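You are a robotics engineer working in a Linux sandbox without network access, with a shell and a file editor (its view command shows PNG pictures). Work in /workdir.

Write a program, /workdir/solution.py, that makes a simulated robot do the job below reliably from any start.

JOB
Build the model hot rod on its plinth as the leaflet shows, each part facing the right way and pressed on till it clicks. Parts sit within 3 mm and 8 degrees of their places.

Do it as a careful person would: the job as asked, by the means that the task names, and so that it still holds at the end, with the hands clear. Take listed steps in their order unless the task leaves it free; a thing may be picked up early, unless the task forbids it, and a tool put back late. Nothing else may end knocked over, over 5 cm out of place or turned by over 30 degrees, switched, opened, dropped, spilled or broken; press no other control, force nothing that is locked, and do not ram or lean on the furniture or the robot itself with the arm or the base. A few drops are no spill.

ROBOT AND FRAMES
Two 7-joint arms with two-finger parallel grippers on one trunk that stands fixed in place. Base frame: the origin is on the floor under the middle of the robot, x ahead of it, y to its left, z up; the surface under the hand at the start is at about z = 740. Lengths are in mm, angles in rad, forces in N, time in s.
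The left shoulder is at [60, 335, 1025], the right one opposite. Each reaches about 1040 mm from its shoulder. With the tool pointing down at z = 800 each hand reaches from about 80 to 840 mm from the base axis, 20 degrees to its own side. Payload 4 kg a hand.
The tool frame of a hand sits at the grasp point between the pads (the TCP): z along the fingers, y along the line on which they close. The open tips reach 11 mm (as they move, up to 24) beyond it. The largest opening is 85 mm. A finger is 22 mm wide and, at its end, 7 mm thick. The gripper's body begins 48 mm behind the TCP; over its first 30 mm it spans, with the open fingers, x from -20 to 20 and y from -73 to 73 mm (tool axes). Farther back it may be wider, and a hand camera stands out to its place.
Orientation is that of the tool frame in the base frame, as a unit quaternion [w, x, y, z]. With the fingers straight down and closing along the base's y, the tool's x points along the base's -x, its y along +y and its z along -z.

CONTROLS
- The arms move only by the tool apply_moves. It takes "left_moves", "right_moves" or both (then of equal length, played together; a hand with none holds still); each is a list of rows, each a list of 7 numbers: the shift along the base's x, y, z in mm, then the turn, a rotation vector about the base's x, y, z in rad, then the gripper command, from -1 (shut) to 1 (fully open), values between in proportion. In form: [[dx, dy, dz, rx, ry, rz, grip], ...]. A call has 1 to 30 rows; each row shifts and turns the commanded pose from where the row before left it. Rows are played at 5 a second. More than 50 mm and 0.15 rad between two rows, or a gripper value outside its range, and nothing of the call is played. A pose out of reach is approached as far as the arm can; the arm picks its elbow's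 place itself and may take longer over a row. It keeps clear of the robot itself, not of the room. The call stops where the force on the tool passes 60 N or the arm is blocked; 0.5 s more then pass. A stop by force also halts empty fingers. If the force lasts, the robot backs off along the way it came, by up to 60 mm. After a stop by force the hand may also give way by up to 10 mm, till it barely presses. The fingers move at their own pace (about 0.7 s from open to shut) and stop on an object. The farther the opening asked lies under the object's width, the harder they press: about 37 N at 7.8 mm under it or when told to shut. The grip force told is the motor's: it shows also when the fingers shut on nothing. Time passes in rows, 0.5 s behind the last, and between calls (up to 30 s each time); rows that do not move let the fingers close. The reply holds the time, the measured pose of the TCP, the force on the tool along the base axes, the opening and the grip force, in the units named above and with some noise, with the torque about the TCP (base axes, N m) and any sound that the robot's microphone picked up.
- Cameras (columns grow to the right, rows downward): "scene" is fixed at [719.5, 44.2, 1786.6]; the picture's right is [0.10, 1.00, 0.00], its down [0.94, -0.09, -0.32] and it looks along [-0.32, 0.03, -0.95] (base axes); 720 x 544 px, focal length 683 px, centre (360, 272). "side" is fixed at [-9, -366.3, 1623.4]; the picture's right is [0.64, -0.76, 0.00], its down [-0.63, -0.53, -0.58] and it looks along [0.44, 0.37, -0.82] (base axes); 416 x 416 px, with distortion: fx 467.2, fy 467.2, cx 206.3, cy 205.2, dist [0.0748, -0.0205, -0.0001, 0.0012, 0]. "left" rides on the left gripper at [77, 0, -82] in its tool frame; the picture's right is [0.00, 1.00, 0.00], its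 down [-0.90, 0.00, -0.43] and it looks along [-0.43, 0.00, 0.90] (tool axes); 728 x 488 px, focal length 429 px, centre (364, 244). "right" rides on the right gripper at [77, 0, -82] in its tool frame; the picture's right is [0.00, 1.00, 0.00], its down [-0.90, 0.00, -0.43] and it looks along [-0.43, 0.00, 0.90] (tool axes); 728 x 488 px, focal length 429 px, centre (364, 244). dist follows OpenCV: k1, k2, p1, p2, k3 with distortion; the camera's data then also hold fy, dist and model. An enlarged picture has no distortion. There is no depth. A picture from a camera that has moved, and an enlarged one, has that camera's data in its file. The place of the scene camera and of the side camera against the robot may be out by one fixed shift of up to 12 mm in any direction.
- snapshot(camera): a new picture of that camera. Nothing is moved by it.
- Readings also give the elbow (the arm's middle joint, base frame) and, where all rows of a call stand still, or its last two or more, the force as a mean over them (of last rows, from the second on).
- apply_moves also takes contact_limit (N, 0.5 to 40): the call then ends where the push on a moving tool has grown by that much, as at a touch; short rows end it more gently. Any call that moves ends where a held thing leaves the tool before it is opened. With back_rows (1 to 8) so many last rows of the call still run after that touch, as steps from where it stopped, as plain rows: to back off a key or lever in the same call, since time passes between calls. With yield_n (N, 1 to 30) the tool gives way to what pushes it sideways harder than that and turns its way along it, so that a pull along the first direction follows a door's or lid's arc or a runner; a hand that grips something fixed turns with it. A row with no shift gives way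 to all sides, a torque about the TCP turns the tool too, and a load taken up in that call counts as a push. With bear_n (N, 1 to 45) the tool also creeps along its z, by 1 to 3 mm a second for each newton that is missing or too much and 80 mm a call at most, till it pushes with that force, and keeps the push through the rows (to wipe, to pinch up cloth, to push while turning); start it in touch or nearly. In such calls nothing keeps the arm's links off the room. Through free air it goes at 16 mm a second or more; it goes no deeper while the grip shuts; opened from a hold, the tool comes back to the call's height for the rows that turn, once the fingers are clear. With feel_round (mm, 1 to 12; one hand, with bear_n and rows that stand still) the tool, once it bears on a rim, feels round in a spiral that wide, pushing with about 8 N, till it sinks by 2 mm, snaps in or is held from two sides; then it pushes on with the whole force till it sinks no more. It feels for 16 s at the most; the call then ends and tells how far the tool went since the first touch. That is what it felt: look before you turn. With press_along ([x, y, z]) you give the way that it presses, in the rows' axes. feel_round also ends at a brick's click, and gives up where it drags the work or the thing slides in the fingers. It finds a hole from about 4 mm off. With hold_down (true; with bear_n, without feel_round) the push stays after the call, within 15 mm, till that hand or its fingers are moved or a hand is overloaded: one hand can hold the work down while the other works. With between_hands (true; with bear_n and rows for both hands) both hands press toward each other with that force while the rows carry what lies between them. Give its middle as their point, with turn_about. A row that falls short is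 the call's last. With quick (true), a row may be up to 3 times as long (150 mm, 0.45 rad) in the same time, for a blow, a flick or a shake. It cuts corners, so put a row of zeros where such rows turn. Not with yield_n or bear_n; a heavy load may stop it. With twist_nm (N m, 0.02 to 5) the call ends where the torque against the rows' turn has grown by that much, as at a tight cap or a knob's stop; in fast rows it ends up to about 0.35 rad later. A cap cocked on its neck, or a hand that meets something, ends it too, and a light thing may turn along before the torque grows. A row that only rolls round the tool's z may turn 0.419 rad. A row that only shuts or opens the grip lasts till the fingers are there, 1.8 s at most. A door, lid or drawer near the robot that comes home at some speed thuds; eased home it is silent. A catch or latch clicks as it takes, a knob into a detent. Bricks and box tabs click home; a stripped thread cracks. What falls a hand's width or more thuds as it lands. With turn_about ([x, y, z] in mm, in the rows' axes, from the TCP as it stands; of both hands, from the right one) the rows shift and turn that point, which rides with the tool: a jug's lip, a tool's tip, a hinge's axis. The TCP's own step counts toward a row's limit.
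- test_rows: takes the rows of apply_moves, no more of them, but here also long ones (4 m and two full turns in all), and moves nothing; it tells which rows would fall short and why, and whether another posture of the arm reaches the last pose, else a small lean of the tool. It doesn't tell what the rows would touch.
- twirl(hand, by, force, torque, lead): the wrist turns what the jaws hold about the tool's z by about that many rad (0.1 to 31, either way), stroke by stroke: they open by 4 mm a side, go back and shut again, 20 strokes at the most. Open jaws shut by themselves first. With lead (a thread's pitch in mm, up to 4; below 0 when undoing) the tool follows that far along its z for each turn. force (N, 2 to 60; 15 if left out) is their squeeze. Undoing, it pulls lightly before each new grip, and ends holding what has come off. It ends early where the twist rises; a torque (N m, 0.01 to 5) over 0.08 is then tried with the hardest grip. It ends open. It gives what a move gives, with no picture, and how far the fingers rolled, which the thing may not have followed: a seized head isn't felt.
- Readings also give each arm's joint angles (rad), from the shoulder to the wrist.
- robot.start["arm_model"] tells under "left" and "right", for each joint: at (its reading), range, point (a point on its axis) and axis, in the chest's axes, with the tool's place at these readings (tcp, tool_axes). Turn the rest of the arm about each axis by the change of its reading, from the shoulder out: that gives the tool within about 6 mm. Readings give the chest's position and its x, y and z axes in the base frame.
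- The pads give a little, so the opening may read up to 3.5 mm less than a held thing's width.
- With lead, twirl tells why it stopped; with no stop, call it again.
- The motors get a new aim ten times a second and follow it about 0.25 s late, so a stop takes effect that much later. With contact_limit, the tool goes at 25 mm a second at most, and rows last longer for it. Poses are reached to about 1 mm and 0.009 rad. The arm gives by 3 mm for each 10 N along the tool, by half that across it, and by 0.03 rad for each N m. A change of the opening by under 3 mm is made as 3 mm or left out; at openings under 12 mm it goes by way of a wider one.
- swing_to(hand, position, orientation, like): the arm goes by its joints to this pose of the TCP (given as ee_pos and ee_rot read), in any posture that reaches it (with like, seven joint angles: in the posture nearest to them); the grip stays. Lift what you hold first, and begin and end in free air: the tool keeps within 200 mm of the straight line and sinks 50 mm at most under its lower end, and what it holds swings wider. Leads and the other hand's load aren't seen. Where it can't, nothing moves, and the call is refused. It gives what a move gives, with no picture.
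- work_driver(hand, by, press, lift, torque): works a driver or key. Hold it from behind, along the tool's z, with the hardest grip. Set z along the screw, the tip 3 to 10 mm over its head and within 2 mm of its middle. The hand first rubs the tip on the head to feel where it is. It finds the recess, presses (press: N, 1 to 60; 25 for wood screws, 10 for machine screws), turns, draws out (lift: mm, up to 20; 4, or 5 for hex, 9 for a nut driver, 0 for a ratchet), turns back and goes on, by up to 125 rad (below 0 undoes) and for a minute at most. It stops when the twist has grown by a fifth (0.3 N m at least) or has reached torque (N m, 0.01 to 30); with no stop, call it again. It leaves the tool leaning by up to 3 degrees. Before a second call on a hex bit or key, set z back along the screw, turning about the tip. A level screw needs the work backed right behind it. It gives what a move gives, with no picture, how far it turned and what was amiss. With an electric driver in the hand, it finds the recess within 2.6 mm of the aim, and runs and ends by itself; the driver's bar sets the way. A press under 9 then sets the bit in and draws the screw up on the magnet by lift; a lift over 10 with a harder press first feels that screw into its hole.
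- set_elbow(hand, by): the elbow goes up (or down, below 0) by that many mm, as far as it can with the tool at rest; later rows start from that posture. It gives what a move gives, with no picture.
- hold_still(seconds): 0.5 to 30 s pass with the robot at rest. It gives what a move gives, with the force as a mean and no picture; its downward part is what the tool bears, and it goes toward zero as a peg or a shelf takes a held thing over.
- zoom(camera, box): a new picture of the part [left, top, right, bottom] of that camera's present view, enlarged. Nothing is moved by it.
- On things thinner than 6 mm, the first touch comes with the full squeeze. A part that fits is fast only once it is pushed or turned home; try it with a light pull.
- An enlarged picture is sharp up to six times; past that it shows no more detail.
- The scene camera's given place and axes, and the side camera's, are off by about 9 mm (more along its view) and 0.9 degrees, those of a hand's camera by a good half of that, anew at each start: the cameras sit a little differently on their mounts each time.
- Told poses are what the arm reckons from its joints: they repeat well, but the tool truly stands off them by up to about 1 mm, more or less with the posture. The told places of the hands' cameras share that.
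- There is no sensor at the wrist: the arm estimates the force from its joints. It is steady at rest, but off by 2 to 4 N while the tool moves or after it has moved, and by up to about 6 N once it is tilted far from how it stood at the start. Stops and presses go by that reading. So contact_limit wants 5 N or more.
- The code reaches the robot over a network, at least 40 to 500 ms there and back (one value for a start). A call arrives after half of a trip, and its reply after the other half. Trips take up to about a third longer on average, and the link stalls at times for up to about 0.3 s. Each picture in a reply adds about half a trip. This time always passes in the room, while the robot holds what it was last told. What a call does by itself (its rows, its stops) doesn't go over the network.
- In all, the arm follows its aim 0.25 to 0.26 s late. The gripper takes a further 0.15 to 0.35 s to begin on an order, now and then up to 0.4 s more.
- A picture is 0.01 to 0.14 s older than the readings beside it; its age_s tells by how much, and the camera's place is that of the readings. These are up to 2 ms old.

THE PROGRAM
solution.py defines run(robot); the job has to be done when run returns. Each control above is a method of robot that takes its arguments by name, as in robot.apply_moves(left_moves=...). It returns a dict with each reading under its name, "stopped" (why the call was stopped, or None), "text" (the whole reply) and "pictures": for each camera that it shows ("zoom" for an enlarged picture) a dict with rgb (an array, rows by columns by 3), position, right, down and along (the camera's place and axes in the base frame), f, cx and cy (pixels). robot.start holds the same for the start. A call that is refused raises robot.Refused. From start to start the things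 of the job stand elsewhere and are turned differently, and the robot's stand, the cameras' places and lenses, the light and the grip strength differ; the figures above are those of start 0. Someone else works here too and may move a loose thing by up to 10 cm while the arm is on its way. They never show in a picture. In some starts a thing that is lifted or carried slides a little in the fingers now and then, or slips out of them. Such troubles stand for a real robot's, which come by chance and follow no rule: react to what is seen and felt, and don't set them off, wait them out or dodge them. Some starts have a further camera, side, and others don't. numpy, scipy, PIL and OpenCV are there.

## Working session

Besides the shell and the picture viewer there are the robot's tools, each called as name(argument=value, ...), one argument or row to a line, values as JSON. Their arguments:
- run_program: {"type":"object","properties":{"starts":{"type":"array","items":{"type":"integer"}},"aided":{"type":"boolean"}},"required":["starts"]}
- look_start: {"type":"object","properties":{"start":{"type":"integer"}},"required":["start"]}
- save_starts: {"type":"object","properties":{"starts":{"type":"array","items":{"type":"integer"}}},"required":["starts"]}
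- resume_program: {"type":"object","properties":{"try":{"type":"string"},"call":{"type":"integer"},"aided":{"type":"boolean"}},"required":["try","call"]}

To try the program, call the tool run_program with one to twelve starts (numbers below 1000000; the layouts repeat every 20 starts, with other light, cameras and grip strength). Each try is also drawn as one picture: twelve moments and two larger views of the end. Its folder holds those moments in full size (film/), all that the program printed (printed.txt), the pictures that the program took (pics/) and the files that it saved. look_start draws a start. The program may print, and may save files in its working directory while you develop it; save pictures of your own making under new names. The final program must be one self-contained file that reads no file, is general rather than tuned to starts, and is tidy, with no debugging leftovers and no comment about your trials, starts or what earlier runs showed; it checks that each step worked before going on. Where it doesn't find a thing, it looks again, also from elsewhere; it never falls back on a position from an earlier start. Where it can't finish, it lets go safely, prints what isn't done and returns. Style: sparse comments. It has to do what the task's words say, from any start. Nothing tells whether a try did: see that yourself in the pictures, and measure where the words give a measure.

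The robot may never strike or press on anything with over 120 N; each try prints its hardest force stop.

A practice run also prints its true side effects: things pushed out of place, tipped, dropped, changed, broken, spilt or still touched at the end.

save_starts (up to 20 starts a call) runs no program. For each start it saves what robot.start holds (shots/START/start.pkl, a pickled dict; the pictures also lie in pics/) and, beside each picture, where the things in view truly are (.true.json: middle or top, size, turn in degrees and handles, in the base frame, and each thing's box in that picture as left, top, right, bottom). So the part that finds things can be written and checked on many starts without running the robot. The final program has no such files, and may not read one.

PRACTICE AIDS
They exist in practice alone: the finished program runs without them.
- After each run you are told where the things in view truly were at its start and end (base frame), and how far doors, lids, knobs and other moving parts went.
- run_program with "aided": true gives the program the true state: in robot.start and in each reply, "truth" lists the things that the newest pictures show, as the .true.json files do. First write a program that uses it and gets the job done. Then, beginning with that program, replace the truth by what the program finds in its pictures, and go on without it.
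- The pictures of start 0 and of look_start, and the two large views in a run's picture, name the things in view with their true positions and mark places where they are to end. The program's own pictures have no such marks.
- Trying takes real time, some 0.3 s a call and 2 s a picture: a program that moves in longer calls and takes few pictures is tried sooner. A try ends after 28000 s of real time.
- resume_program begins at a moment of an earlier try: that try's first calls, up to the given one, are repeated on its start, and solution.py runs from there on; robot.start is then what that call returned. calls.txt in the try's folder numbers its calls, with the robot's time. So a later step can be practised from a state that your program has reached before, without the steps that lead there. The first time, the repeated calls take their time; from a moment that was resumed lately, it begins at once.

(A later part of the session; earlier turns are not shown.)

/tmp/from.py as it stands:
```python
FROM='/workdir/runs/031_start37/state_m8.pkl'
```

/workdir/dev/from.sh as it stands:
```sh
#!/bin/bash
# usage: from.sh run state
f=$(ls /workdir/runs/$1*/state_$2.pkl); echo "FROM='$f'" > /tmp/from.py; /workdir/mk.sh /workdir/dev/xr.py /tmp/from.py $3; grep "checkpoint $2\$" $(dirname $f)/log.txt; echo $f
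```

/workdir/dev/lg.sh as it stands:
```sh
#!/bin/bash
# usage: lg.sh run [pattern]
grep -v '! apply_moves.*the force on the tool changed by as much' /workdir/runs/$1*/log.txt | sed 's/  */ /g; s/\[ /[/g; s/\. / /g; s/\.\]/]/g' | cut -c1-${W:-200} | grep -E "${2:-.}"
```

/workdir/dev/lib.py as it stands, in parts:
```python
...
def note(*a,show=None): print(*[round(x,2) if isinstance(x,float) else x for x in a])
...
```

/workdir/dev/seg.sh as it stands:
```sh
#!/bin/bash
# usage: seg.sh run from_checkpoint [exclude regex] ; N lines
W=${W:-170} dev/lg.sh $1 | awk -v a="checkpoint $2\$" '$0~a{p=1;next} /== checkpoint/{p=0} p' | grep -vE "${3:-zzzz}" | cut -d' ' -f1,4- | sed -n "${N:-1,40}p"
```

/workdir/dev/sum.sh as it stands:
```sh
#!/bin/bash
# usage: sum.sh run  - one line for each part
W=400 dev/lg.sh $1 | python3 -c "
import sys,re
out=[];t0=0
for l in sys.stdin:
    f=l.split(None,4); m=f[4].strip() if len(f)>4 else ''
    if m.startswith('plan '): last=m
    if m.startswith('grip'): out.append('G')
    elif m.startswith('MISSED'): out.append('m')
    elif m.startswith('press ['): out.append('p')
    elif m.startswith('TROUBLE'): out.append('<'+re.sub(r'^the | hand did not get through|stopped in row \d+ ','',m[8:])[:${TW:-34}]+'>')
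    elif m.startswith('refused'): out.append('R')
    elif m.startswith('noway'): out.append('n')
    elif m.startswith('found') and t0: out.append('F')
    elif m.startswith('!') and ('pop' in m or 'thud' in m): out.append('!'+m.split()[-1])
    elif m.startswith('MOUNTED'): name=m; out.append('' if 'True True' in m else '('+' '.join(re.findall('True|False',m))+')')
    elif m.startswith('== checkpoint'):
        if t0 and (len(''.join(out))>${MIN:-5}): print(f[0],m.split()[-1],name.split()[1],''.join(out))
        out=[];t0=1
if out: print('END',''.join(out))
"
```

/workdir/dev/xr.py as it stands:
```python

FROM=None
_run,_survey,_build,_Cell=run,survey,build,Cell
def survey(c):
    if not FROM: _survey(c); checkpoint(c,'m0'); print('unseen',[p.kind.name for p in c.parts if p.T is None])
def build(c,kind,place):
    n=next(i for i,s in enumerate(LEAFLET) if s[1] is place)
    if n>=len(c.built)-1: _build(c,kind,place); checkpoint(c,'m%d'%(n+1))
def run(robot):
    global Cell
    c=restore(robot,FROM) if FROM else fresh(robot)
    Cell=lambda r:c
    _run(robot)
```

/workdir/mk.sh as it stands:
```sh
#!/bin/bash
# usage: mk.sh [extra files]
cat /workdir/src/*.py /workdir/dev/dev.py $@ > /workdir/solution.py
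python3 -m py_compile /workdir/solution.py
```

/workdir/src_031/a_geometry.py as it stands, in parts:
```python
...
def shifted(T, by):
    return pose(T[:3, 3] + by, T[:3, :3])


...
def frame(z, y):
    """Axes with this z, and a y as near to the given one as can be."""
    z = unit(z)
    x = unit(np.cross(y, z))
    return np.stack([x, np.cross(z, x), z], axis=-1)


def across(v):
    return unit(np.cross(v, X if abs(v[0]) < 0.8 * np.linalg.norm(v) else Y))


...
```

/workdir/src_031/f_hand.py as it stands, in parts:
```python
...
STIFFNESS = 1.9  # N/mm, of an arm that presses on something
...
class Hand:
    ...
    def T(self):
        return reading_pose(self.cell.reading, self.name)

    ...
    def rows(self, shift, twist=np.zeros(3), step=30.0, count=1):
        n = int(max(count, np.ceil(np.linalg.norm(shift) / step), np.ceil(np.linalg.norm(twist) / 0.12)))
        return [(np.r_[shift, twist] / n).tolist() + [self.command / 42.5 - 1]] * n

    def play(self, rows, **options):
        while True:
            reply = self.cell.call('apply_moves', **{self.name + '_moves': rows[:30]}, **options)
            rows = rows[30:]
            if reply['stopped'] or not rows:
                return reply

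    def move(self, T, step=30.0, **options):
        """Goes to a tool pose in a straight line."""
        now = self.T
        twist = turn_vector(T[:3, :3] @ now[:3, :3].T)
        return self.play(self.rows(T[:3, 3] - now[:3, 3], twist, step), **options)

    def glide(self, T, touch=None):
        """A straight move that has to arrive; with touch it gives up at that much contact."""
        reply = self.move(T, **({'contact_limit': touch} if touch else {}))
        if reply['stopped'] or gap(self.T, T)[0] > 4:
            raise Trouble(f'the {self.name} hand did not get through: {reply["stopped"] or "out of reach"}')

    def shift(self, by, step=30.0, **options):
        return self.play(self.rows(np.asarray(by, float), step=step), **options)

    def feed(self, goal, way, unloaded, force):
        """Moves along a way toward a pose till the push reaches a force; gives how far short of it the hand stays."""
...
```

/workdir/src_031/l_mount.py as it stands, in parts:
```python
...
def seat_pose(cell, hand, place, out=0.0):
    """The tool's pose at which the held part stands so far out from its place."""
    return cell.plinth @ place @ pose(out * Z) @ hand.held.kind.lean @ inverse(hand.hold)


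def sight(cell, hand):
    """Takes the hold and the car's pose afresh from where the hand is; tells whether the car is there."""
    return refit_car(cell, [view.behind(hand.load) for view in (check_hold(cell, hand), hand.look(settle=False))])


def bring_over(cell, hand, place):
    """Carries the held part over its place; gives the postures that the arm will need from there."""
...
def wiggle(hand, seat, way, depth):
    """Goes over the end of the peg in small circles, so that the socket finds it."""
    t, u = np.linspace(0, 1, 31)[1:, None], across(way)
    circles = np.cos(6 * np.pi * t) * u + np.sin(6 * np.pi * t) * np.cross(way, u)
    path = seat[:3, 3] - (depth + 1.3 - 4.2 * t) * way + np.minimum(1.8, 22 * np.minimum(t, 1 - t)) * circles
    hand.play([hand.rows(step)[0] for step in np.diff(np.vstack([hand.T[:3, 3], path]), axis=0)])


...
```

```bash
cd /workdir; dev/sum.sh 031_start37; N=1,75 W=130 dev/seg.sh 031_start37 m8 'car |off |MISSED|carry|!' | cut -c1-140
```

```text
535 m6 exhaust GGmmmmmp
1039 m9 air GGmmmmmmmmmmm<air scoop does not go onto its peg>Gmmmmmmmmmmm<air scoop does not go onto its peg>Gmmp
1885 m16 windscreen GGmmmmmmmmmmm<windscreen does not go onto its pe>Gmmmmmmmmmmm<windscreen does not go onto its pe>Gp
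653 v108 plan air scoop left 20.03 up [0.81 -0 0.59] tilt 1.17 w 25.91 room 12.00 [-0 0 1]
662 v110 examine air scoop 0.77 (0.58 0.06) (143 137 137 137 133)
662 v110 plan air scoop left 19.63 up [0.77 -0 0.64] tilt 2.49 w 25.91 room 12.00 [-0 0 1]
667 v110 grip 25.90 25.91 32.80 [-1.6 0.8 0.3]
673 v111 hold [0.48 0.73 0.76 0.8 ] 1 [-0.42 -0.25 -0.4 ] [-0.07 0.01 0.06]
676 v111 fed 2.46 [0.14 0.36 2.46] [-0.1 -0.4 4.5]
679 v111 plan air scoop left 6.21 up [0 0 1] tilt 0.00 w 28.10 room 12.00 None
688 v113 examine air scoop 0.78 (1.96 0.01) (153 153 153 153 143)
688 v113 plan air scoop left 6.18 up [0 0 1] tilt 0.02 w 28.10 room 12.00 None
693 v113 grip 28.10 28.10 33.10 [1 -1 0.8]
700 v114 hold [0.35 0.69 0.7 0.55] 1 [-0.87 -0.1 -0.62] [0.04 -0.04 -0.02]
705 v116 hold [0.47 0.7 0.71 0.5 ] 1 [-0.32 -0.3 -0.21] [-0.13 0.04 0.07]
712 v117 fed 3.02 [0.3 -0.2 3 ] [-0.8 -0.6 9.6]
715 v118 hold [0.53 0.69 0.7 0.55] 1 [0.24 0.16 0.18] [-0.06 -0 -0.01]
721 v119 fed 4.61 [0 0.9 4.6] [-0.9 1.7 10.2]
724 v120 hold [0.58 0.69 0.69 0.49] 1 [0.2 0.06 0.13] [0.06 -0.03 -0.03]
731 v121 fed 3.38 [0.6 -0.1 3.4] [1.5 -0.1 8.7]
734 v122 hold [0.7 0.71 0.7 0.52] 0 [0 0 0] [0 0 0]
742 v123 fed 3.80 [0.8 -0.7 3.8] [0.7 -1.1 13.8]
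745 v124 hold [0.68 0.74 0.74 0.55] 1 [0.14 -0.05 0.1 ] [-0 -0.02 0 ]
752 v125 fed 3.81 [-0.1 -0.4 3.8] [-0.6 0.8 11.4]
755 v126 hold [0.69 0.69 0.69 0.6 ] 0 [0 0 0] [0 0 0]
764 v127 fed 5.34 [1.1 0 5.3] [-2.3 1.6 11.9]
767 v128 hold [0.63 0.72 0.69 0.73] 1 [-0.2 0.02 -0.16] [-0 0.03 0.03]
774 v129 fed 3.86 [0.8 1 3.9] [-0.8 2.5 11 ]
777 v130 hold [0.67 0.7 0.72 0.58] 0 [0 0 0] [0 0 0]
785 v131 fed 5.42 [0.3 0.6 5.4] [-2 0.1 9.5]
788 v132 hold [0.65 0.71 0.7 0.55] 1 [-0.01 -0.48 0.02] [-0.02 -0.02 -0.07]
794 v133 fed 4.86 [1.1 0.6 4.9] [-3.8 1.2 9.5]
797 v134 hold [0.58 0.69 0.69 0.62] 1 [-0.24 0 -0.17] [-0.03 -0 -0.01]
806 v135 fed 4.81 [-0.1 -1.6 4.8] [-4 0.8 12.1]
809 v136 hold [0.29 0.72 0.68 0.61] 1 [0.78 0.28 0.57] [-0.03 0 0.02]
816 v137 fed 4.04 [1.1 -0.4 4 ] [0.2 1.5 10.6]
817 v137 TROUBLE the air scoop does not go onto its peg
824 v138 hold [0.69 0.73 0.73 0.71] 1 [-0.11 -0.1 -0.08] [-0.07 -0.01 0.03]
827 v138 fed 2.60 [0.05 -0.21 2.6 ] [-2.9 -0.5 4.9]
830 v138 plan air scoop left 5.74 up [0 0 1] tilt 0.00 w 28.10 room 12.00 None
837 v140 examine air scoop 0.81 (0.88 0.00) (158 158 158 151 151)
837 v140 plan air scoop left 5.74 up [-0 0 1] tilt 0.02 w 28.10 room 12.00 None
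842 v140 grip 28.10 28.10 33.20 [1.5 -1.9 0.1]
848 v141 hold [0.42 0.7 0.7 0.55] 1 [-0.6 0.34 -0.45] [-0.01 -0.02 0.04]
853 v143 hold [0.46 0.7 0.71 0.75] 1 [-0.38 -0.17 -0.26] [-0.11 0.02 0.05]
859 v144 fed 4.59 [1.7 0.6 4.6] [-0.1 0.9 11.3]
862 v145 hold [0.66 0.68 0.7 0.69] 0 [0 0 0] [0 0 0]
871 v146 fed 5.03 [0.4 0.1 5 ] [-4.2 3.2 12 ]
874 v147 hold [0.7 0.72 0.72 0.52] 0 [0 0 0] [0 0 0]
882 v148 fed 3.70 [0.6 -0.3 3.7] [2.1 3 10.9]
885 v149 hold [0.52 0.71 0.71 0.47] 1 [0.26 0.05 0.19] [-0.01 -0.08 0.01]
891 v150 fed 3.68 [0.5 -0.2 3.7] [1.7 1 9 ]
894 v151 hold [0.68 0.72 0.69 0.55] 1 [-0.11 0.26 -0.09] [-0.02 -0.01 0.05]
900 v152 fed 4.32 [0.4 -0.4 4.3] [-2.9 -0.1 9.7]
903 v153 hold [0.67 0.73 0.71 0.63] 1 [0 0.13 -0.01] [-0.04 -0.01 0.06]
909 v154 fed 4.95 [1.2 0.4 4.9] [1.1 3.8 10.1]
912 v155 hold [0.71 0.71 0.68 0.71] 0 [0 0 0] [0 0 0]
919 v156 fed 3.98 [1 0.7 4 ] [1.1 3.4 12 ]
922 v157 hold [0.72 0.68 0.68 0.56] 0 [0 0 0] [0 0 0]
931 v158 fed 5.40 [0.8 0.4 5.4] [-3.3 2.6 13.7]
934 v159 hold [0.68 0.69 0.68 0.49] 0 [0 0 0] [0 0 0]
941 v160 fed 3.87 [0.2 0.5 3.9] [-5.6 3.2 11.4]
944 v161 hold [0.72 0.67 0.68 0.58] 0 [0 0 0] [0 0 0]
953 v162 fed 4.76 [0.3 -1.6 4.8] [-1.9 0 12.4]
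956 v163 hold [0.61 0.72 0.68 0.61] 1 [0.21 -0.15 0.16] [-0.06 0 0.05]
963 v164 fed 3.65 [1.6 -0 3.6] [-1.2 -2 10.2]
964 v164 TROUBLE the air scoop does not go onto its peg
971 v165 hold [0.65 0.7 0.71 0.71] 1 [0.07 -0.38 0.07] [-0.09 -0.03 0.01]
974 v165 fed 2.51 [0.23 -0.28 2.51] [-1 -0.8 6.6]
977 v165 plan air scoop left 5.74 up [0 0 1] tilt 0.00 w 28.10 room 12.00 None
984 v167 examine air scoop 0.83 (0.76 0.01) (162 162 162 149 149)
984 v167 plan air scoop left 5.74 up [0 0 1] tilt 0.02 w 28.10 room 12.00 None
989 v167 grip 28.10 28.10 32.90 [-0.4 -2 0.7]
995 v168 hold [0.43 0.67 0.71 0.55] 1 [-0.4 -0.15 -0.28] [0.09 -0.05 -0.12]
1000 v170 hold [0.42 0.69 0.69 0.59] 1 [-0.51 -0.37 -0.36] [0.04 -0.03 -0.05]
1006 v171 fed 3.51 [0.5 -0.5 3.5] [-0.8 -1.9 8.5]
1009 v172 hold [0.44 0.69 0.7 0.51] 1 [0.33 0.13 0.24] [0.07 -0.04 -0.11]
1016 v173 fed 3.86 [-0.2 -2.3 3.9] [-1.4 -0.3 9.6]
```

```bash
cd /workdir; cat > /tmp/fed.py <<'E'
import glob,re,sys,collections
import numpy as np
D=collections.defaultdict(list)
for f in sorted(glob.glob('/workdir/runs/03[01]_*/log.txt')+sum([glob.glob('/workdir/runs/%s_*/log.txt'%a) for a in sys.argv[1:]],[])):
    L=[l.split(None,4)[4].strip() for l in open(f) if len(l.split(None,4))>4]
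    seq=[];kind=None
    for i,l in enumerate(L):
        if l.startswith('plan '): kind=re.match(r'plan (.*?) (left|right)',l).group(1)
        if l.startswith('off '):
            j=next((j for j in range(i+1,min(i+8,len(L))) if L[j].startswith('fed')),None)
            if j is None: continue
            s=float(L[j].split()[1]); nxt=[x for x in L[j+1:j+6] if not x.startswith('!')]
            miss=nxt and nxt[0].startswith('MISSED')
            seq.append('%.1f%s'%(s,'m' if miss else ''))
        if l.startswith('MOUNTED'):
            D[kind].append(' '.join(seq[:9])+('..' if len(seq)>9 else '')); seq=[]
for k,v in D.items(): print(k+':',' | '.join(v))
E
python3 /tmp/fed.py
```

```text
narrow wheel: -0.2 | 2.0 | 1.1 | 1.0 | 0.6 | 1.1 | 1.1 | 1.4 | 1.2 | 1.4 | 3.1 | 2.1 | 1.1 | 1.1 | 1.1 | 1.8 | 1.1 | 1.2 | 1.1 | 1.2 | 0.9 | 1.3 | 0.4 | 1.7 | 1.1 | 1.1 | 1.7 | 0.7 | 1.6 | 0.8 | 0.6 | 0.4 | 3.8
wide wheel: 0.6 | 1.4 | -0.1 | 2.5 | 0.9 | 1.3 | 1.6 | 0.8 | 2.0 | 1.5 | 3.7 | 0.4 | 2.4 | 1.5 | 1.6 | 1.1 | 1.6 | 1.8 | 2.4 | 1.1 | 1.7 | 1.0 | 1.4 | 1.7 | 1.4 | 1.4 | 0.5 | 1.7 | 1.1 | 0.8 | 1.1 | 1.1
engine block: 0.2 | 1.6 | 3.2m 4.1m 0.7 | 1.2 | 1.1 | 0.5 | 0.6 | 1.1 | 1.2 | 1.3 | 0.8 | 0.7 | 3.8m 0.7 | 4.3m 1.1 | 0.8 | 0.5
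exhaust: 0.8 | 0.7 | 1.1 | 0.8 | 1.1 | 3.8m 1.1 | 0.3 | 4.0m 5.4m 0.8 | 0.3 | 1.1 | 2.9 | 0.0 | 1.1 | 3.8m 3.5m 0.9 | 4.1m 0.4 | -0.7 | 2.9 | 1.1 | 2.7 | 1.2 | 0.4 | 0.2 | 1.2 | 0.9 | 1.1 | -0.1 | 0.6 | 1.1 | 3.6m 3.5m 4.0m 3.9m 3.9m 0.4 | 4.3m 3.9m 4.1m 1.1 | 3.6m 3.7m 3.8m 3.9m 0.6 | 2.8
blower: 1.0 | 3.1m 1.0 | 1.2 | 3.1m 4.1m 4.3m 1.1 | 0.8 | 3.7m 4.9m 0.9 | 1.1 | 3.4m 3.7m 3.9m 1.0 | 3.4m 0.3 | 1.1 | 0.2 | 0.8 | 0.4 | -0.5 | 1.0 | 4.2m 4.2m 4.5m 0.3
air scoop: 1.4 | 4.2m 4.8m 3.0m 4.1m 4.6m 3.6m 4.0m 3.7m 5.2m.. | 0.6 | 3.6m 4.0m 2.8 | 3.2m 3.3m 4.4m 1.1 | 4.0m 4.3m 4.1m 3.7m 3.8m 4.0m 3.3m 4.4m 4.9m.. | -0.4 | 0.5 | 3.9m 4.6m 3.9m 4.4m 1.1 | 2.6 | 2.9m 0.1 | 4.1m 4.9m 5.0m 4.8m 0.3 | 0.8 | 4.1m 1.1 | 3.0m 4.6m 3.4m 3.8m 3.8m 5.3m 3.9m 5.4m 4.9m.. | 4.1m 0.3
headlamp bar: 0.7 | 0.1 1.1 3.8m -0.7 1.1 -0.0 -1.0 | 3.7m 3.9m -0.0 | 1.0 | 3.3m -0.8 3.2m 2.8 1.1 0.2 | 0.4 | 3.8m 2.9m 0.4 3.8m 0.7 0.8 1.1 0.5 | 3.3m 0.9 | 1.0 | 2.8 | 0.8 | 0.6 | 0.8 | 1.0 | 0.8 | 1.0
radiator: 0.8 | -0.2 | 0.6 | 3.7m 4.8m 0.3 | 1.1 | 4.2m 4.7m 1.2 | 1.1 | 0.5 | 1.1 | 0.9 | 4.1m 4.7m 0.8 | 4.0m 4.2m 0.5 | 0.9 | 3.3m 4.3m 3.5m 0.5 | 3.8m 0.7 | 0.9
body: 0.8 | 1.2 | 1.1 | 1.0 | 0.9 | 1.5 | 1.2 | 0.2 | 1.3 | 0.4 | 1.2 | 0.6 | 1.4 | 1.2 | 1.0 | 1.4
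steering column: 2.0 | 3.8m 1.1 | 1.5 | 1.1 | 3.8m 0.7 | 1.3 0.8 | 2.0 | 0.8 | 3.8m 3.2m 1.5 | 0.9 | 0.8 | 1.1 | 2.9m 1.0 | 1.3 | 2.9m 0.3 | 1.1
seat: 1.0 | 1.9 | 1.5 | 1.4 | 2.8 | -1.0 | 1.0 | 3.2m 4.3m 2.8 | 4.4m 3.9m 3.0m 4.0m 3.8m 3.7m 3.5m 3.8m 4.5m.. | 1.4 | 1.1 | 0.8 | 4.1m 3.7m 1.1 |  | 3.1m 2.0 4.4m 3.8m 2.7 | 1.2 | 1.1 | 2.8 | 2.8 | 1.1 | 1.2 | 3.8m 1.1 | 1.1 | 0.3 | 0.0 | 1.1 | 1.2 | 0.9 | 1.2
windscreen: 1.6 | 2.1 | 2.1 | 2.9m 5.5m 3.1m 3.4m 3.1m 3.4m 6.1m 3.0m 2.3 | 2.5 | 4.2m 1.9 | 4.6m 1.7 | 4.5m 2.1 | 4.5m 1.7 | 0.2 | 2.1 | 4.2m 4.4m 3.7m 4.2m 2.5 | 4.3m 7.0m 5.0m 4.7m 4.8m 7.0m 4.4m 5.9m 4.1m.. | 2.8
tank: 1.2 | 1.4 | 3.5m 4.2m -0.1 | 3.3m 3.6m 0.7 | 2.8 | 0.3 | 2.8 | 0.2 | 0.9 | 1.2 | 0.2 | -1.2 | 0.6 | 3.4m 3.6m 4.1m 0.5
roll bar: 0.4 | -1.6 3.3m 0.1 | 0.6 | 1.0 | 0.5 | 0.9 | 3.0m 4.3m -0.3 | 0.4 | -0.9 | 4.0m 3.7m 0.3 | 4.1m 4.0m 0.4 | 3.3m -0.0 | 0.5 | 2.9m 0.8
```

```bash
cd /workdir; cat dev/x6.py; grep -l feel_round dev/*.py src*/*.py 2>/dev/null; grep -h -i "feel" runs/*/printed.txt runs/*/log.txt 2>/dev/null | cut -c1-220 | head; cat dev/lg.sh; cat dev/ed.py
```

```text
def probe(cell, hand, place, aim, yaw):
    seat, way = seat_pose(cell, hand, place @ pose(R=turn(np.radians(yaw) * Z))), -Z
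    sideways = frame(way, seat[:3, 1])[:, :2]
    centre = seat; seat = shifted(seat, sideways @ aim)
    for out in (4, 2): hand.move(shifted(seat, -(5 + out) * way))
    unloaded, curve = hand.force, []
    for _ in range(12):
        hand.shift(1.5 * way, step=0.75)
        d = hand.T[:3, 3] - centre[:3, 3]; f = (hand.force - unloaded)[2]
        curve.append('%.1f:%.0f' % (d[2], f))
        if d[2] < 1.6 or f > 13: break
    note('PROBE', np.array(aim), yaw, 'at', d @ sideways, 'F', (hand.force - unloaded) @ sideways, ' '.join(curve))
    hand.shift((12 - d[2] + max(f, 0) / STIFFNESS) * Z, step=4.0)

def mount(cell, hand, place):
    bring_over(cell, hand, place)
    hand.glide(seat_pose(cell, hand, place, 14), touch=10)
    trials = [((x, y), 0) for x, y in ((0, 0), (-1, 0), (1, 0), (-2, 0), (2, 0), (0, 1), (0, -1), (0, 2), (0, -2))]
    trials += [((x, 0), a) for x in (0, -1) for a in (-4, -2, 2, 4)]
    for aim, yaw in trials:
        hand.move(seat_pose(cell, hand, place, 14))
        sight(cell, hand)
        probe(cell, hand, place, aim, yaw)
    raise SystemExit
#!/bin/bash
# usage: lg.sh run [pattern]
grep -v '! apply_moves.*the force on the tool changed by as much' /workdir/runs/$1*/log.txt | sed 's/  */ /g; s/\[ /[/g; s/\. / /g; s/\.\]/]/g' | cut -c1-${W:-200} | grep -E "${2:-.}"
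import re
def sub(f,a,b,count=1):
    s=open('/workdir/src/'+f).read(); assert a in s,(f,a); open('/workdir/src/'+f,'w').write(s.replace(a,b,count))
def func(f,name,new):
    s=open('/workdir/src/'+f).read(); m=re.search(r'^def %s\(.*?(?=^\n\n\S|\Z)'%name,s,re.S|re.M); assert m,name
    open('/workdir/src/'+f,'w').write(s[:m.start()]+new.lstrip('\n')+s[m.end():] if new else s[:m.start()]+s[m.end()+2:])
```

```bash
cd /workdir; cat src/b_kit.py src/b_parts.py | cut -c1-170
```

```text
# ---------------------------------------------------------------- the kit
# The car's nose points along -x. A part's origin is the middle of its socket's mouth.

TABLE, BOARD, DECK = 740.0, 8.0, 49.0
FRONT_AXLE, REAR_AXLE = (-88, 36, 37.9), (76, 33, 42.9)
HOLD_DOWN_SPOTS = [(x, 15, DECK) for x in range(-98, 99, 14)] + [(x, y, 15.6) for x in (-125, 124) for y in (0, 30)]


def chassis_shape():
    pieces = [('wood', box(134.5, 61.6, (0, 15.6))), ('frame', box((-110.5, 108.5), 17.1, (45, DECK)))]
    pieces += [('steel', peg(x, 0, DECK, a, b)) for x, a, b in (
        (-104, 2.5, 6), (-87, 2.5, 8), (-48, 10, 5), (26, 14, 8), (73, 2.5, 10), (97, 4, 6))]
    pieces += [('black', rod((x, 0, 15.6), (x, 0, 45), 5.9)) for x in (-50, 40)]
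    for (x, y, z), radius, end, paint in ((FRONT_AXLE, 2.6, 44.7, 'steel'), (REAR_AXLE, 4.1, 51.5, 'frame')):
        pieces.append((paint, rod((x, 2.7 - y, z), (x, y - 2.7, z), radius)))
        for out in (Y, -Y):
            pieces += [('steel', lathe((x, 0, z), out, [(y - 2.7, 6.4), (y, 6.4)])),
                       ('steel', lathe((x, 0, z), out, [(y, 2.25), (end - 0.9, 2.25), (end, 1.35)]))]
    for s in (1, -1):
        pieces += [('frame', box((-111.6, 109.6), (s * 17.1, s * 22.65), (41.1, 48.35))),
                   ('frame', box((-65.8, -30.2), (s * 22.65, s * 36.9), (43.9, DECK))),
                   ('steel', peg(-48, s * 31, DECK, 9, 2.45))]
    return Shape(pieces, step=2.5)


def stand_shape():
    lean = turn(0.535 * Y)
    cells = [(None, panel(0, (y - 100, y), (z, z + 88)) @ lean.T) for y in (200, 100, 0, -100) for z in (14, 102, 190)]
    return Shape([('white', box((0, 3), 210, (3, 309)) @ lean.T)], cells, step=8)


CHASSIS, STAND = chassis_shape(), stand_shape()
MAT = Shape([('wood', box(99.6, 119.6, (0, BOARD)))], step=5)
RACK = Shape([('wood', box(25.6, 81.6, (0, BOARD)))], step=5)


def wheel_model(radius, width):
    """The hole is at z = 0, the whitewall at z = width."""
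    tyre = lathe((0, 0, 0), Z, [(0, radius - 2.6), (2.6, radius), (width - 2.6, radius), (width, radius - 2.6)], 32)
    inner = [('yellow', circle((0, 0, 0), Z, 0.59 * radius, 24)), ('any', circle((0, 0, 0), Z, 2.6, 12))]
    outer = [(paint, circle((0, 0, width), Z, share * radius, 24)) for paint, share in (('white', 0.78), ('hub', 0.59))]
    return [('black', tyre)], inner + outer


def engine_model():
    length, waist, knee, top = 20.0, 12.0, 15.0, 30.1
    vee = mirrored([(x, y, z) for x in (-length, length) for y, z in ((waist, knee), (20.3, 23.4), (12.0, top))])
    bell = mirrored([(x, y, z) for x, y, span in ((length, 11.4, (1.4, 22.6)), (30.7, 6.1, (2.5, 12.3))) for z in span])
    cover = box(17.5, 3.3, 1.1) @ turn(-0.73 * X).T + [0, 16.8, 27.6]
    pulley = lathe((0, 0, 12.3), X, [(x, 6.8) for x in (-24.4, -21.1)])
    return [('orange', box(length, waist, (0, knee))), ('orange', vee), ('steel', bell), ('black', pulley),
            ('steel', cover), ('steel', cover * [1, -1, 1]), ('steel', peg(0, 0, top, 6.9, 4.0))], [socket(10.3, 5.3)]


def blower_model():
    length, width, top, shaft, belt = 14.7, 9.9, 14.7, 8.0, -20.9
    ribs = [(None, panel((x - 0.6, x + 0.6), (y, y), (2.2, 14.4))) for x in np.arange(-3, 4) * 4.0 for y in (width, -width)]
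    return [('steel', box(length, width, (0, top))), ('steel', peg(0, 0, top, 6.0, 3.0)),
            ('steel', rod((-length, 0, shaft), (belt, 0, shaft), 2.9)),
            ('black', rod((-24.2, 0, shaft), (belt, 0, shaft), 6.4))], [socket(7.3, 4.4)] + ribs


def scoop_model():
    foot, front, rear, wide, slim = 7.5, -15.2, 12.9, 13.0, 7.3
    hood = mirrored([(front, wide, foot), (front, wide, 17.8), (-1.9, 11.9, 17.3), (rear, slim, 10.7), (rear, slim, foot)])
    holes = [('red', circle((front, y * 7.9, 13.0), X, 3.6, 12)) for y in (-1, 0, 1)]
    return [('blue', box((-8.9, 10.7), 7.7, (0, foot))), ('blue', hood)], [socket(6.3, 3.3)] + holes


def radiator_model():
    depth, width, top = 6.0, 17.0, 41.9
    shell = mirrored([(x, y, z) for x in (-depth, depth) for y, z in ((width, 0), (width, 34.1), (14.1, 38.9), (5.1, top))])
    grille = 'grille', panel((-depth, -depth), 13.1, (7.1, 34.0))
    return [('brass', shell), ('steel', rod((0, 0, top), (0, 0, 44.6), 2.4))], [socket(2.8, 8.4), grille]


def lamps_model():
    spread, bar = 22.0, np.array([0.2, 0, 9.8])
    lamp = lathe((0, spread, 15.6), X, [(-5.2, 7.0), (-2.2, 6.6), (2.2, 5.4), (5.2, 2.3)])
    return [('steel', box(5.85, 10.8, (0, 11.5))), ('steel', rod(bar - spread * Y, bar + spread * Y, 1.5, 10)),
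            ('any', lamp), ('any', lamp * [1, -1, 1])], [socket(2.9, 6.3)]


def exhaust_model():
    """The pipes bend toward -y."""
    top, root, bore = 9.5, 1.0, 3.1
    path = np.array([(0, root, top), (0, root, 18.9), (0, -6.9, 29.1)])
    places = (np.arange(4)[:, None] - 3 / 2) * 8.4 * X
    pipes = [('white', piece + at) for piece in tube(path, bore, 10) for at in places]
    mouths = [('black', circle(path[2] + at, path[2] - path[1], 2.3, 10)) for at in places]
    return [('white', box(16.9, 5.9, (0, top)))] + pipes, [socket(9.3, 2.8)] + mouths


def body_model():
    front, dash, back, rear, inner, outer, floor, dash_top = -37.6, -26.0, 35.0, 38.0, 25.6, 28.6, 8.5, 30.4
    wall, seat = box((dash, back), (inner, outer), (floor, 28.2)), peg(14, 25 / 2, floor, 5, 4)
    pieces = [('red', piece) for piece in (
        box((front, rear), outer, (0, floor)), box((front, dash), outer, (floor, dash_top)),
        box((back, rear), outer, (floor, 32.2)), wall, wall * [1, -1, 1])]
    pieces += [('steel', piece) for piece in (
        seat, seat * [1, -1, 1], peg(-17, -25 / 2, floor, 3, 3), peg(-32, 0, dash_top, 2, 12))]
    return pieces, [socket(14.3, 8.3), ('black', panel((dash, back), inner, (floor, floor)))]


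def seat_model():
    width, front, back, rear, cushion, edge = 10.8, -12.5, 9.6, 17.2, 10.0, 2.2
    ball = np.vstack([circle(edge * np.sin(a) * X, X, edge * np.cos(a), 12) for a in np.radians([-90, -60, -30, 0, 30, 60, 90])])
    rest = (box((back + edge, rear - edge), width - edge, (7, 43.5 - edge))[:, None] + ball).reshape(-1, 3)
    seams = [(None, panel((front + 1, back - 1), (y, y + 4), (cushion, cushion))) for y in (-6, 2)]
    return [('cream', piece) for piece in (
        box((front, 11.7), width, (0, cushion)), box((11, rear), width, (0, 6.8)), rest,
        box((back - 0.9, back), 9.8, (cushion, 40.8)))], [socket(5.3, 4.3)] + seams


def column_model():
    top, hub = 10.4, np.array([4.7, 0, 36.7])
    ring = circle(hub, turn(0.44 * Y) @ Z, 10.0, 16)
    rim = tube(np.vstack([ring[-1:], ring, ring[:2]]), 1.4, 12)[1:-1]
    return [('black', box(7.2, 6.8, (0, top))), ('steel', rod((0, 0, top), hub, 1.7, 10))] + [
        ('black', piece) for piece in rim], [socket(3.3, 3.3)]


def windscreen_model():
    """What shows of the chrome frame is the glint along its middle."""
    foot, width, height, corner = 7.4, 24.3, 31.2, 1.5
    side = np.array([(0, width, foot), (0, width, height - corner), (0, width - corner, height)])
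    path = np.vstack([side, side[::-1] * [1, -1, 1]])
    faint = [('glass', piece) for piece in [box(1 / 2, width - 1, (foot, height - 1)), *tube(path, 3 / 2)]]
    return [('steel', piece) for piece in [box(5.4, 25.7, (0, foot)), *tube(path, 0.4)]] + faint, [socket(2.5, 12.3)]


def roll_bar_model():
    foot, width, height, bend, rung = 8.5, 20.1, 62.0, 8.6, 35.9
    side = np.array([(0, width, foot)] + [(0, width - bend * (1 - np.cos(a)), height - bend * (1 - np.sin(a)))
                                          for a in np.radians([0, 30, 60, 90])])
    hoop = tube(np.vstack([side, side[::-1] * [1, -1, 1]]), 2.5)
    return [('yellow', piece) for piece in (
        box(5.9, 23.9, (0, foot)), rod((0, -width, rung), (0, width, rung), 2.2, 12), *hoop)], [socket(2.8, 10.3)]


def tank_model():
    axis, radius = 19.5, 12.0
    drum = mirrored(lathe((0, 0, axis), Y, [(18.1, radius), (20.2, 7.9), (21.2, 3.0)], 24))
    bands = [(None, circle((0, side * y, axis), Y, radius + 1 / 20, 24)) for side in (1, -1) for y in (8.9, 11.1)]
    return [('black', box(9.7, 12.8, (0, 9.9))), ('green', drum),
            ('steel', rod((0, 0, axis + radius), (0, 0, 34.6), 3.0))], [socket(4.3, 6.3)] + bands
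```

```bash
cd /workdir; cat > dev/x7.py <<'E'
def spiral(hand, way, radius, turns=3):
    t, u = np.linspace(0, 1, 31)[:, None], across(way)
    path = radius * np.minimum(0.3 + t, 12 * np.minimum(t, 1 - t)).clip(0, 1) * (np.cos(2 * turns * np.pi * t) * u + np.sin(2 * turns * np.pi * t) * np.cross(way, u))
    hand.play([hand.rows(step)[0] for step in np.diff(path, axis=0)])

def probe(cell, hand, place, aim, method):
    seat, way = seat_pose(cell, hand, place), -Z
    sideways = frame(way, seat[:3, 1])[:, :2]
    centre = seat; seat = shifted(seat, sideways @ aim); before = cell.plinth
    for out in (5, 2): hand.move(shifted(seat, -(5 + out) * way))
    unloaded, t0 = hand.force, cell.reading['time_s']
    def st():
        d = hand.T[:3, 3] - centre[:3, 3]
        return '%.1f@%.1f,%.1f:%.0f' % (d[2], *(d @ sideways), (hand.force - unloaded)[2])
    out = []
    if method == 'A':
        wiggle(hand, seat, way, 5); out.append(st()); hand.feed(seat, way, unloaded, 9)
    elif method == 'B':
        hand.feed(seat, way, unloaded, 6); out.append(st()); spiral(hand, way, 2.2); out.append(st()); hand.feed(seat, way, unloaded, 9)
    else:
        r = hand.play(hand.rows(np.zeros(3), count=3), bear_n=9, feel_round=4, press_along=way.tolist())
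        out.append(st()); print(method, aim, r['text'][:600])
        out.append(str(r['stopped'])[:70])
    note('PROBE', method, np.array(aim), ' '.join(out), st(), 'dt', cell.reading['time_s'] - t0)
    d = hand.T[:3, 3] - centre[:3, 3]
    hand.shift((12 - d[2] + max((hand.force - unloaded)[2], 0) / STIFFNESS) * Z, step=4.0)

def mount(cell, hand, place):
    bring_over(cell, hand, place)
    hand.glide(seat_pose(cell, hand, place, 14), touch=10)
    for aim in ((0., 0), (-1.8, 0), (1.8, 0), (0, 1.8), (0, -1.8), (-2, 2.), (2., -2)):
        for method in 'ABC':
            hand.move(seat_pose(cell, hand, place, 14))
            sight(cell, hand)
            probe(cell, hand, place, aim, method)
            if cell.clicks >= len(cell.built): raise SystemExit
    raise SystemExit
E
dev/from.sh 031_start37 m8 dev/x7.py
```

```text
653 t1184 r868 v108 == checkpoint m8
/workdir/runs/031_start37/state_m8.pkl
```

resume_program(
  try="031_start37",
  call=653,
)

```text
start 37: the program ran to its end; ended at 1701 s after 311 calls; force stops 0; side effects: rod blower is still touched; rod scoop is still touched; picture: runs/035_start37/film.png
truly, at the start (base frame, mm): chassis plinth middle [524.0, 24.0, 767.0], turned -17.0 degrees; narrow wheel middle [408.0, 357.0, 768.0], turned -96.0 degrees; narrow wheel middle [400.0, 268.0, 768.0], turned -96.0 degrees; wide wheel middle [412.0, -178.0, 773.0], turned -102.0 degrees; wide wheel middle [393.0, -266.0, 773.0], turned -102.0 degrees; engine block middle [498.0, 212.0, 766.0], turned 1.0 degrees; ribbed blower middle [634.0, 297.0, 758.0], turned 51.0 degrees; air scoop middle [693.0, 435.0, 752.0], turned -175.0 degrees; radiator middle [679.0, 221.0, 753.0], turned 0.0 degrees; headlamp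 bar middle [590.0, 255.0, 754.0], turned 7.0 degrees; exhaust stack middle [585.0, 356.0, 755.0], turned -175.0 degrees; exhaust stack middle [643.0, 365.0, 765.0], turned -90.0 degrees; car body middle [557.0, -141.0, 765.0], turned -74.0 degrees; bucket seat middle [487.0, -326.0, 759.0], turned -35.0 degrees; bucket seat middle [444.0, -350.0, 755.0], turned -20.0 degrees; steering column middle [643.0, -394.0, 755.0], turned -115.0 degrees
truly, at the end (base frame, mm): chassis plinth middle [515.0, 24.0, 767.0], turned -16.0 degrees; narrow wheel middle [419.0, 7.0, 777.0], turned -16.0 degrees; narrow wheel middle [442.0, 88.0, 777.0], turned -16.0 degrees; wide wheel middle [576.0, -39.0, 782.0], turned -16.0 degrees; wide wheel middle [600.0, 46.0, 782.0], turned -16.0 degrees; engine block middle [459.0, 30.0, 812.0], turned -15.0 degrees; ribbed blower middle [464.0, 34.0, 841.0], turned -16.0 degrees; air scoop middle [468.0, 34.0, 855.0], turned -16.0 degrees; radiator middle [679.0, 221.0, 753.0], turned 0.0 degrees; headlamp bar middle [590.0, 255.0, 754.0], turned 7.0 degrees; exhaust stack middle [459.0, 4.0, 805.0], turned 164.0 degrees; exhaust stack middle [478.0, 69.0, 805.0], turned -16.0 degrees; car body middle [557.0, -141.0, 765.0], turned -74.0 degrees; bucket seat middle [487.0, -326.0, 759.0], turned -35.0 degrees; bucket seat middle [444.0, -350.0, 755.0], turned -20.0 degrees; steering column middle [643.0, -394.0, 755.0], turned -115.0 degrees
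_width: 58.0
right_grip_force: 0.1
right_joint a
C (0, 1.8) time_s: 1488.3
left_ee_pos: [469.8, 43.3, 862.8]
left_ee_rot: [0.009, -0.598, 0.801, -0.022]
left_ft_force: [0.3, -0.2, 1.7]
left_mean force: [-1.08, -0.41, 7.34]
left_ft_torque: [-0.24, -0.02, 0.01]
left_grip_width: 28.1
left_grip_force: 33.0
left_joint angles: [0.326, 0.661, -0.454, 1.63, 0.367, 0.883, 0.941]
left_elbow: [305.0, 254.0, 1358.2]
right_ee_pos: [300.0, -450.1, 1029.8]
right_ee_rot: [-0.001, -0.383, 0.924, 0.001]
right_ft_force: [0.1, -0.9, -0.2]
right_mean force: [-0.52, -0.69, -0.01]
right_ft_torque: [0.21, -0.02, 0.18]
right_grip_width: 58.0
right_grip_force: 0.0
right_joint a
C (0, -1.8) time_s: 1551.8
left_ee_pos: [467.8, 42.4, 862.6]
left_ee_rot: [0.017, -0.602, 0.798, -0.025]
left_ft_force: [6.6, 3.4, 6.1]
left_mean force: [-0.52, 0.41, 7.62]
left_ft_torque: [-0.15, -0.54, -0.02]
left_grip_width: 28.1
left_grip_force: 32.7
left_joint angles: [0.342, 0.653, -0.443, 1.644, 0.377, 0.869, 0.911]
left_elbow: [301.1, 251.0, 1361.1]
right_ee_pos: [300.1, -450.0, 1029.8]
right_ee_rot: [-0.001, -0.383, 0.924, 0.001]
right_ft_force: [0.2, -1.2, -0.3]
right_mean force: [0.03, -0.94, -0.35]
right_ft_torque: [0.23, -0.05, 0.18]
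right_grip_width: 58.0
right_grip_force: 0.1
right_joint an
C (-2, 2.0) time_s: 1624.3
left_ee_pos: [469.6, 40.5, 866.8]
left_ee_rot: [0.049, -0.61, 0.791, -0.002]
left_ft_force: [2.6, 1.7, 9.7]
left_mean force: [0.04, 1.37, 8.31]
left_ft_torque: [0.07, 0.07, 0.0]
left_grip_width: 28.1
left_grip_force: 33.2
left_joint angles: [0.422, 0.661, -0.398, 1.6, 0.421, 0.942, 0.834]
left_elbow: [296.1, 229.9, 1358.1]
right_ee_pos: [300.0, -450.1, 1029.8]
right_ee_rot: [-0.001, -0.383, 0.924, 0.001]
right_ft_force: [1.2, -0.2, 0.5]
right_mean force: [1.24, -0.25, 0.44]
right_ft_torque: [0.12, 0.11, 0.13]
right_grip_width: 58.0
right_grip_force: 0.1
right_joint angles: [-0.2
C (2.0, -2) time_s: 1700.3
left_ee_pos: [467.0, 34.9, 870.1]
left_ee_rot: [0.066, -0.606, 0.792, -0.004]
left_ft_force: [-0.9, -4.0, 7.7]
left_mean force: [-0.84, -0.43, 9.1]
left_ft_torque: [0.19, -0.19, 0.03]
left_grip_width: 28.4
left_grip_force: 32.5
left_joint angles: [0.463, 0.651, -0.382, 1.607, 0.447, 0.941, 0.796]
left_elbow: [289.0, 222.1, 1361.0]
right_ee_pos: [299.9, -450.1, 1029.8]
right_ee_rot: [-0.001, -0.383, 0.924, 0.001]
right_ft_force: [1.3, -0.5, 0.0]
right_mean force: [1.31, -0.35, 0.18]
right_ft_torque: [0.1, 0.13, 0.06]
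right_grip_width: 58.0
right_grip_force: 0.1
right_joint angles
```

```bash
cd /workdir; W=170 dev/lg.sh 035 'PROBE|hold|!' | cut -d' ' -f1,4- | head -60; grep -v -E '^(left|right|time|chest)' runs/035_start37/printed.txt | cut -c1-300 | head
```

```text
673 v3 hold [0.63 0.72 0.72 0.79] 1 [-0.04 -0.4 -0.01] [0.05 0.04 -0.11]
699 v6 hold [0.34 0.69 0.71 0.71] 1 [-0.76 -0.46 -0.52] [0.04 -0.05 -0.12]
704 v8 hold [0.63 0.71 0.72 0.55] 1 [-0.18 0.02 -0.12] [0.09 -0.05 -0.14]
713 v9 PROBE A [0 0] 3.2@-0.4,0.4:-0 1.2@-0.0,-0.3:12 dt 12.20
717 v10 hold [0.68 0.7 0.71 0.55] 0 [0 0 0] [0 0 0]
722 v11 PROBE B [0 0] 1.0@0.2,0.0:4 1.0@0.0,-0.0:5 1.0@0.0,-0.0:5 dt 8.90
726 v12 hold [0.68 0.67 0.72 0.49] 0 [0 0 0] [0 0 0]
730 v13 ! apply_moves stopped in row 3 (left hand): it sank and bears again, or is held from two sides; the commanded pose is now the measured one 
730 v13 PROBE C [0 0] 1.1@0.2,2.1:1 stopped in row 3 (left hand): it sank and bears again, or is held from 1.1@0.2,2.1:1 dt 6.90
734 v14 hold [0.71 0.72 0.72 0.59] 0 [0 0 0] [0 0 0]
741 v15 PROBE A [-1.8 0 ] 4.0@-1.2,-0.8:3 3.7@-1.0,-0.7:12 dt 10.00
745 v16 hold [0.5 0.69 0.7 0.53] 1 [-0.34 0.14 -0.26] [0.01 -0 0 ]
753 v17 PROBE B [-1.8 0 ] 4.1@-1.2,-0.2:6 1.3@-1.6,0.2:-1 1.2@-1.6,0.2:3 dt 12.30
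757 v18 hold [0.37 0.68 0.68 0.52] 1 [0.44 0.04 0.33] [-0 -0 -0.08]
761 v19 ! apply_moves stopped in row 3 (left hand): it sank and bears again, or is held from two sides; the commanded pose is now the measured one snap, pop
761 v19 PROBE C [-1.8 0 ] 0.3@-7.1,-2.2:-2 stopped in row 3 (left hand): it sank and bears again, or is held from 0.3@-7.1,-2.2:-2 dt 9.00
762 v19 ! apply_moves None snap, pop
765 v20 hold [0.45 0.66 0.66 0.59] 1 [0.3 0.09 0.23] [-0.02 -0.03 -0.05]
772 v21 PROBE A [1.8 0 ] 3.1@0.4,-0.2:1 1.6@0.5,-0.3:9 dt 10.10
776 v22 hold [0.44 0.68 0.69 0.6 ] 1 [0.28 0.19 0.21] [-0.05 -0.03 -0.04]
789 v23 ! apply_moves None snap
789 v23 PROBE B [1.8 0 ] 6.6@2.0,0.5:10 6.5@2.1,-0.9:10 0.4@0.6,-0.0:4 dt 18.00
790 v23 ! apply_moves None pop
793 v24 hold [0.46 0.67 0.68 0.53] 1 [-0.41 -0.27 -0.28] [-0.06 -0.03 -0.05]
797 v25 ! apply_moves None pop
797 v25 PROBE C [1.8 0 ] 4.4@5.1,7.9:9 None 4.4@5.1,7.9:9 dt 11.90
801 v26 hold [0.59 0.67 0.64 0.56] 1 [-0.2 0.14 -0.15] [-0.08 0.03 0.02]
812 v27 PROBE A [0 1.8] 10.1@0.3,0.5:12 8.1@-0.1,1.3:13 dt 15.60
816 v28 hold [0.56 0.6 0.72 0.48] 2 [-0.4 0.52 -0.25] [-2.72 -0.04 0.51]
831 v29 PROBE B [0 1.8] 9.5@0.6,1.6:7 8.7@0.5,1.1:7 8.6@0.4,1.4:12 dt 20.00
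835 v30 hold [0.63 0.71 0.74 0.6 ] 1 [0.17 0.04 0.13] [-0.05 -0.05 0 ]
839 v31 ! apply_moves stopped in row 3 (left hand): it sank and bears again, or is held from two sides; the commanded pose is now the measured one 
839 v31 PROBE C [0 1.8] 2.4@-0.6,-1.2:-2 stopped in row 3 (left hand): it sank and bears again, or is held from 2.4@-0.6,-1.2:-2 dt 6.40
843 v32 hold [0.57 0.71 0.75 0.62] 1 [-0.27 0.15 -0.2 ] [-0.05 0.03 0.03]
852 v33 PROBE A [0 -1.8] 3.7@-0.1,-2.7:-2 1.9@0.4,-2.2:12 dt 12.30
856 v34 hold [0.66 0.71 0.74 0.58] 1 [0.11 0.04 0.09] [-0.06 -0.04 0.02]
867 v35 PROBE B [0 -1.8] 6.1@0.7,-1.6:10 2.6@0.2,-1.5:3 2.2@0.5,-1.7:12 dt 15.00
871 v36 hold [0.69 0.69 0.73 0.57] 0 [0 0 0] [0 0 0]
875 v37 PROBE C [0 -1.8] 2.8@0.8,0.8:8 None 2.8@0.8,0.8:8 dt 17.30
879 v38 hold [0.56 0.71 0.72 0.59] 1 [0.23 -0.05 0.18] [-0.02 -0.06 -0.03]
890 v39 PROBE A [-2 2] 9.8@-1.3,-0.8:12 8.9@-1.5,-1.4:9 dt 15.20
894 v40 hold [0.42 0.59 0.68 0.55] 2 [-0.23 -0.25 -0.61] [-0.7 3.9 0.5]
909 v41 PROBE B [-2 2] 9.4@-2.4,2.1:8 9.3@-2.2,1.4:8 9.2@-2.3,1.7:12 dt 20.20
913 v42 hold [0.5 0.68 0.7 0.53] 1 [0.02 0.57 -0.02] [-0.03 0.13 0.04]
917 v43 PROBE C [-2 2] 7.3@0.5,-1.6:5 None 7.3@0.5,-1.6:5 dt 17.10
921 v44 hold [0.59 0.7 0.71 0.47] 1 [0.22 0.13 0.16] [-0.02 0.04 -0.03]
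933 v45 PROBE A [2 -2] 10.7@1.5,-3.7:13 9.7@1.5,-4.9:11 dt 16.30
937 v46 hold [0.56 0.54 0.67 0.44] 2 [0.03 0.35 -0.26] [-1.17 2.21 -0.21]
955 v47 PROBE B [2 -2] 10.6@2.0,-3.8:8 10.5@2.3,-4.1:9 10.7@2.3,-3.3:10 dt 23.70
959 v48 hold [0.57 0.66 0.66 0.44] 1 [-0.15 -0.29 -0.1 ] [-0.05 -0.05 -0.05]
963 v49 PROBE C [2 -2] 11.2@2.9,-1.2:-3 None 11.2@2.9,-1.2:-3 dt 16.90
C (0.0, 0) time_s: 1317.7
C (-1.8, 0) time_s: 1367.7
C (1.8, 0) time_s: 1426.7
C (0, 1.8) time_s: 1488.3
C (0, -1.8) time_s: 1551.8
C (-2, 2.0) time_s: 1624.3
C (2.0, -2) time_s: 1700.3
```

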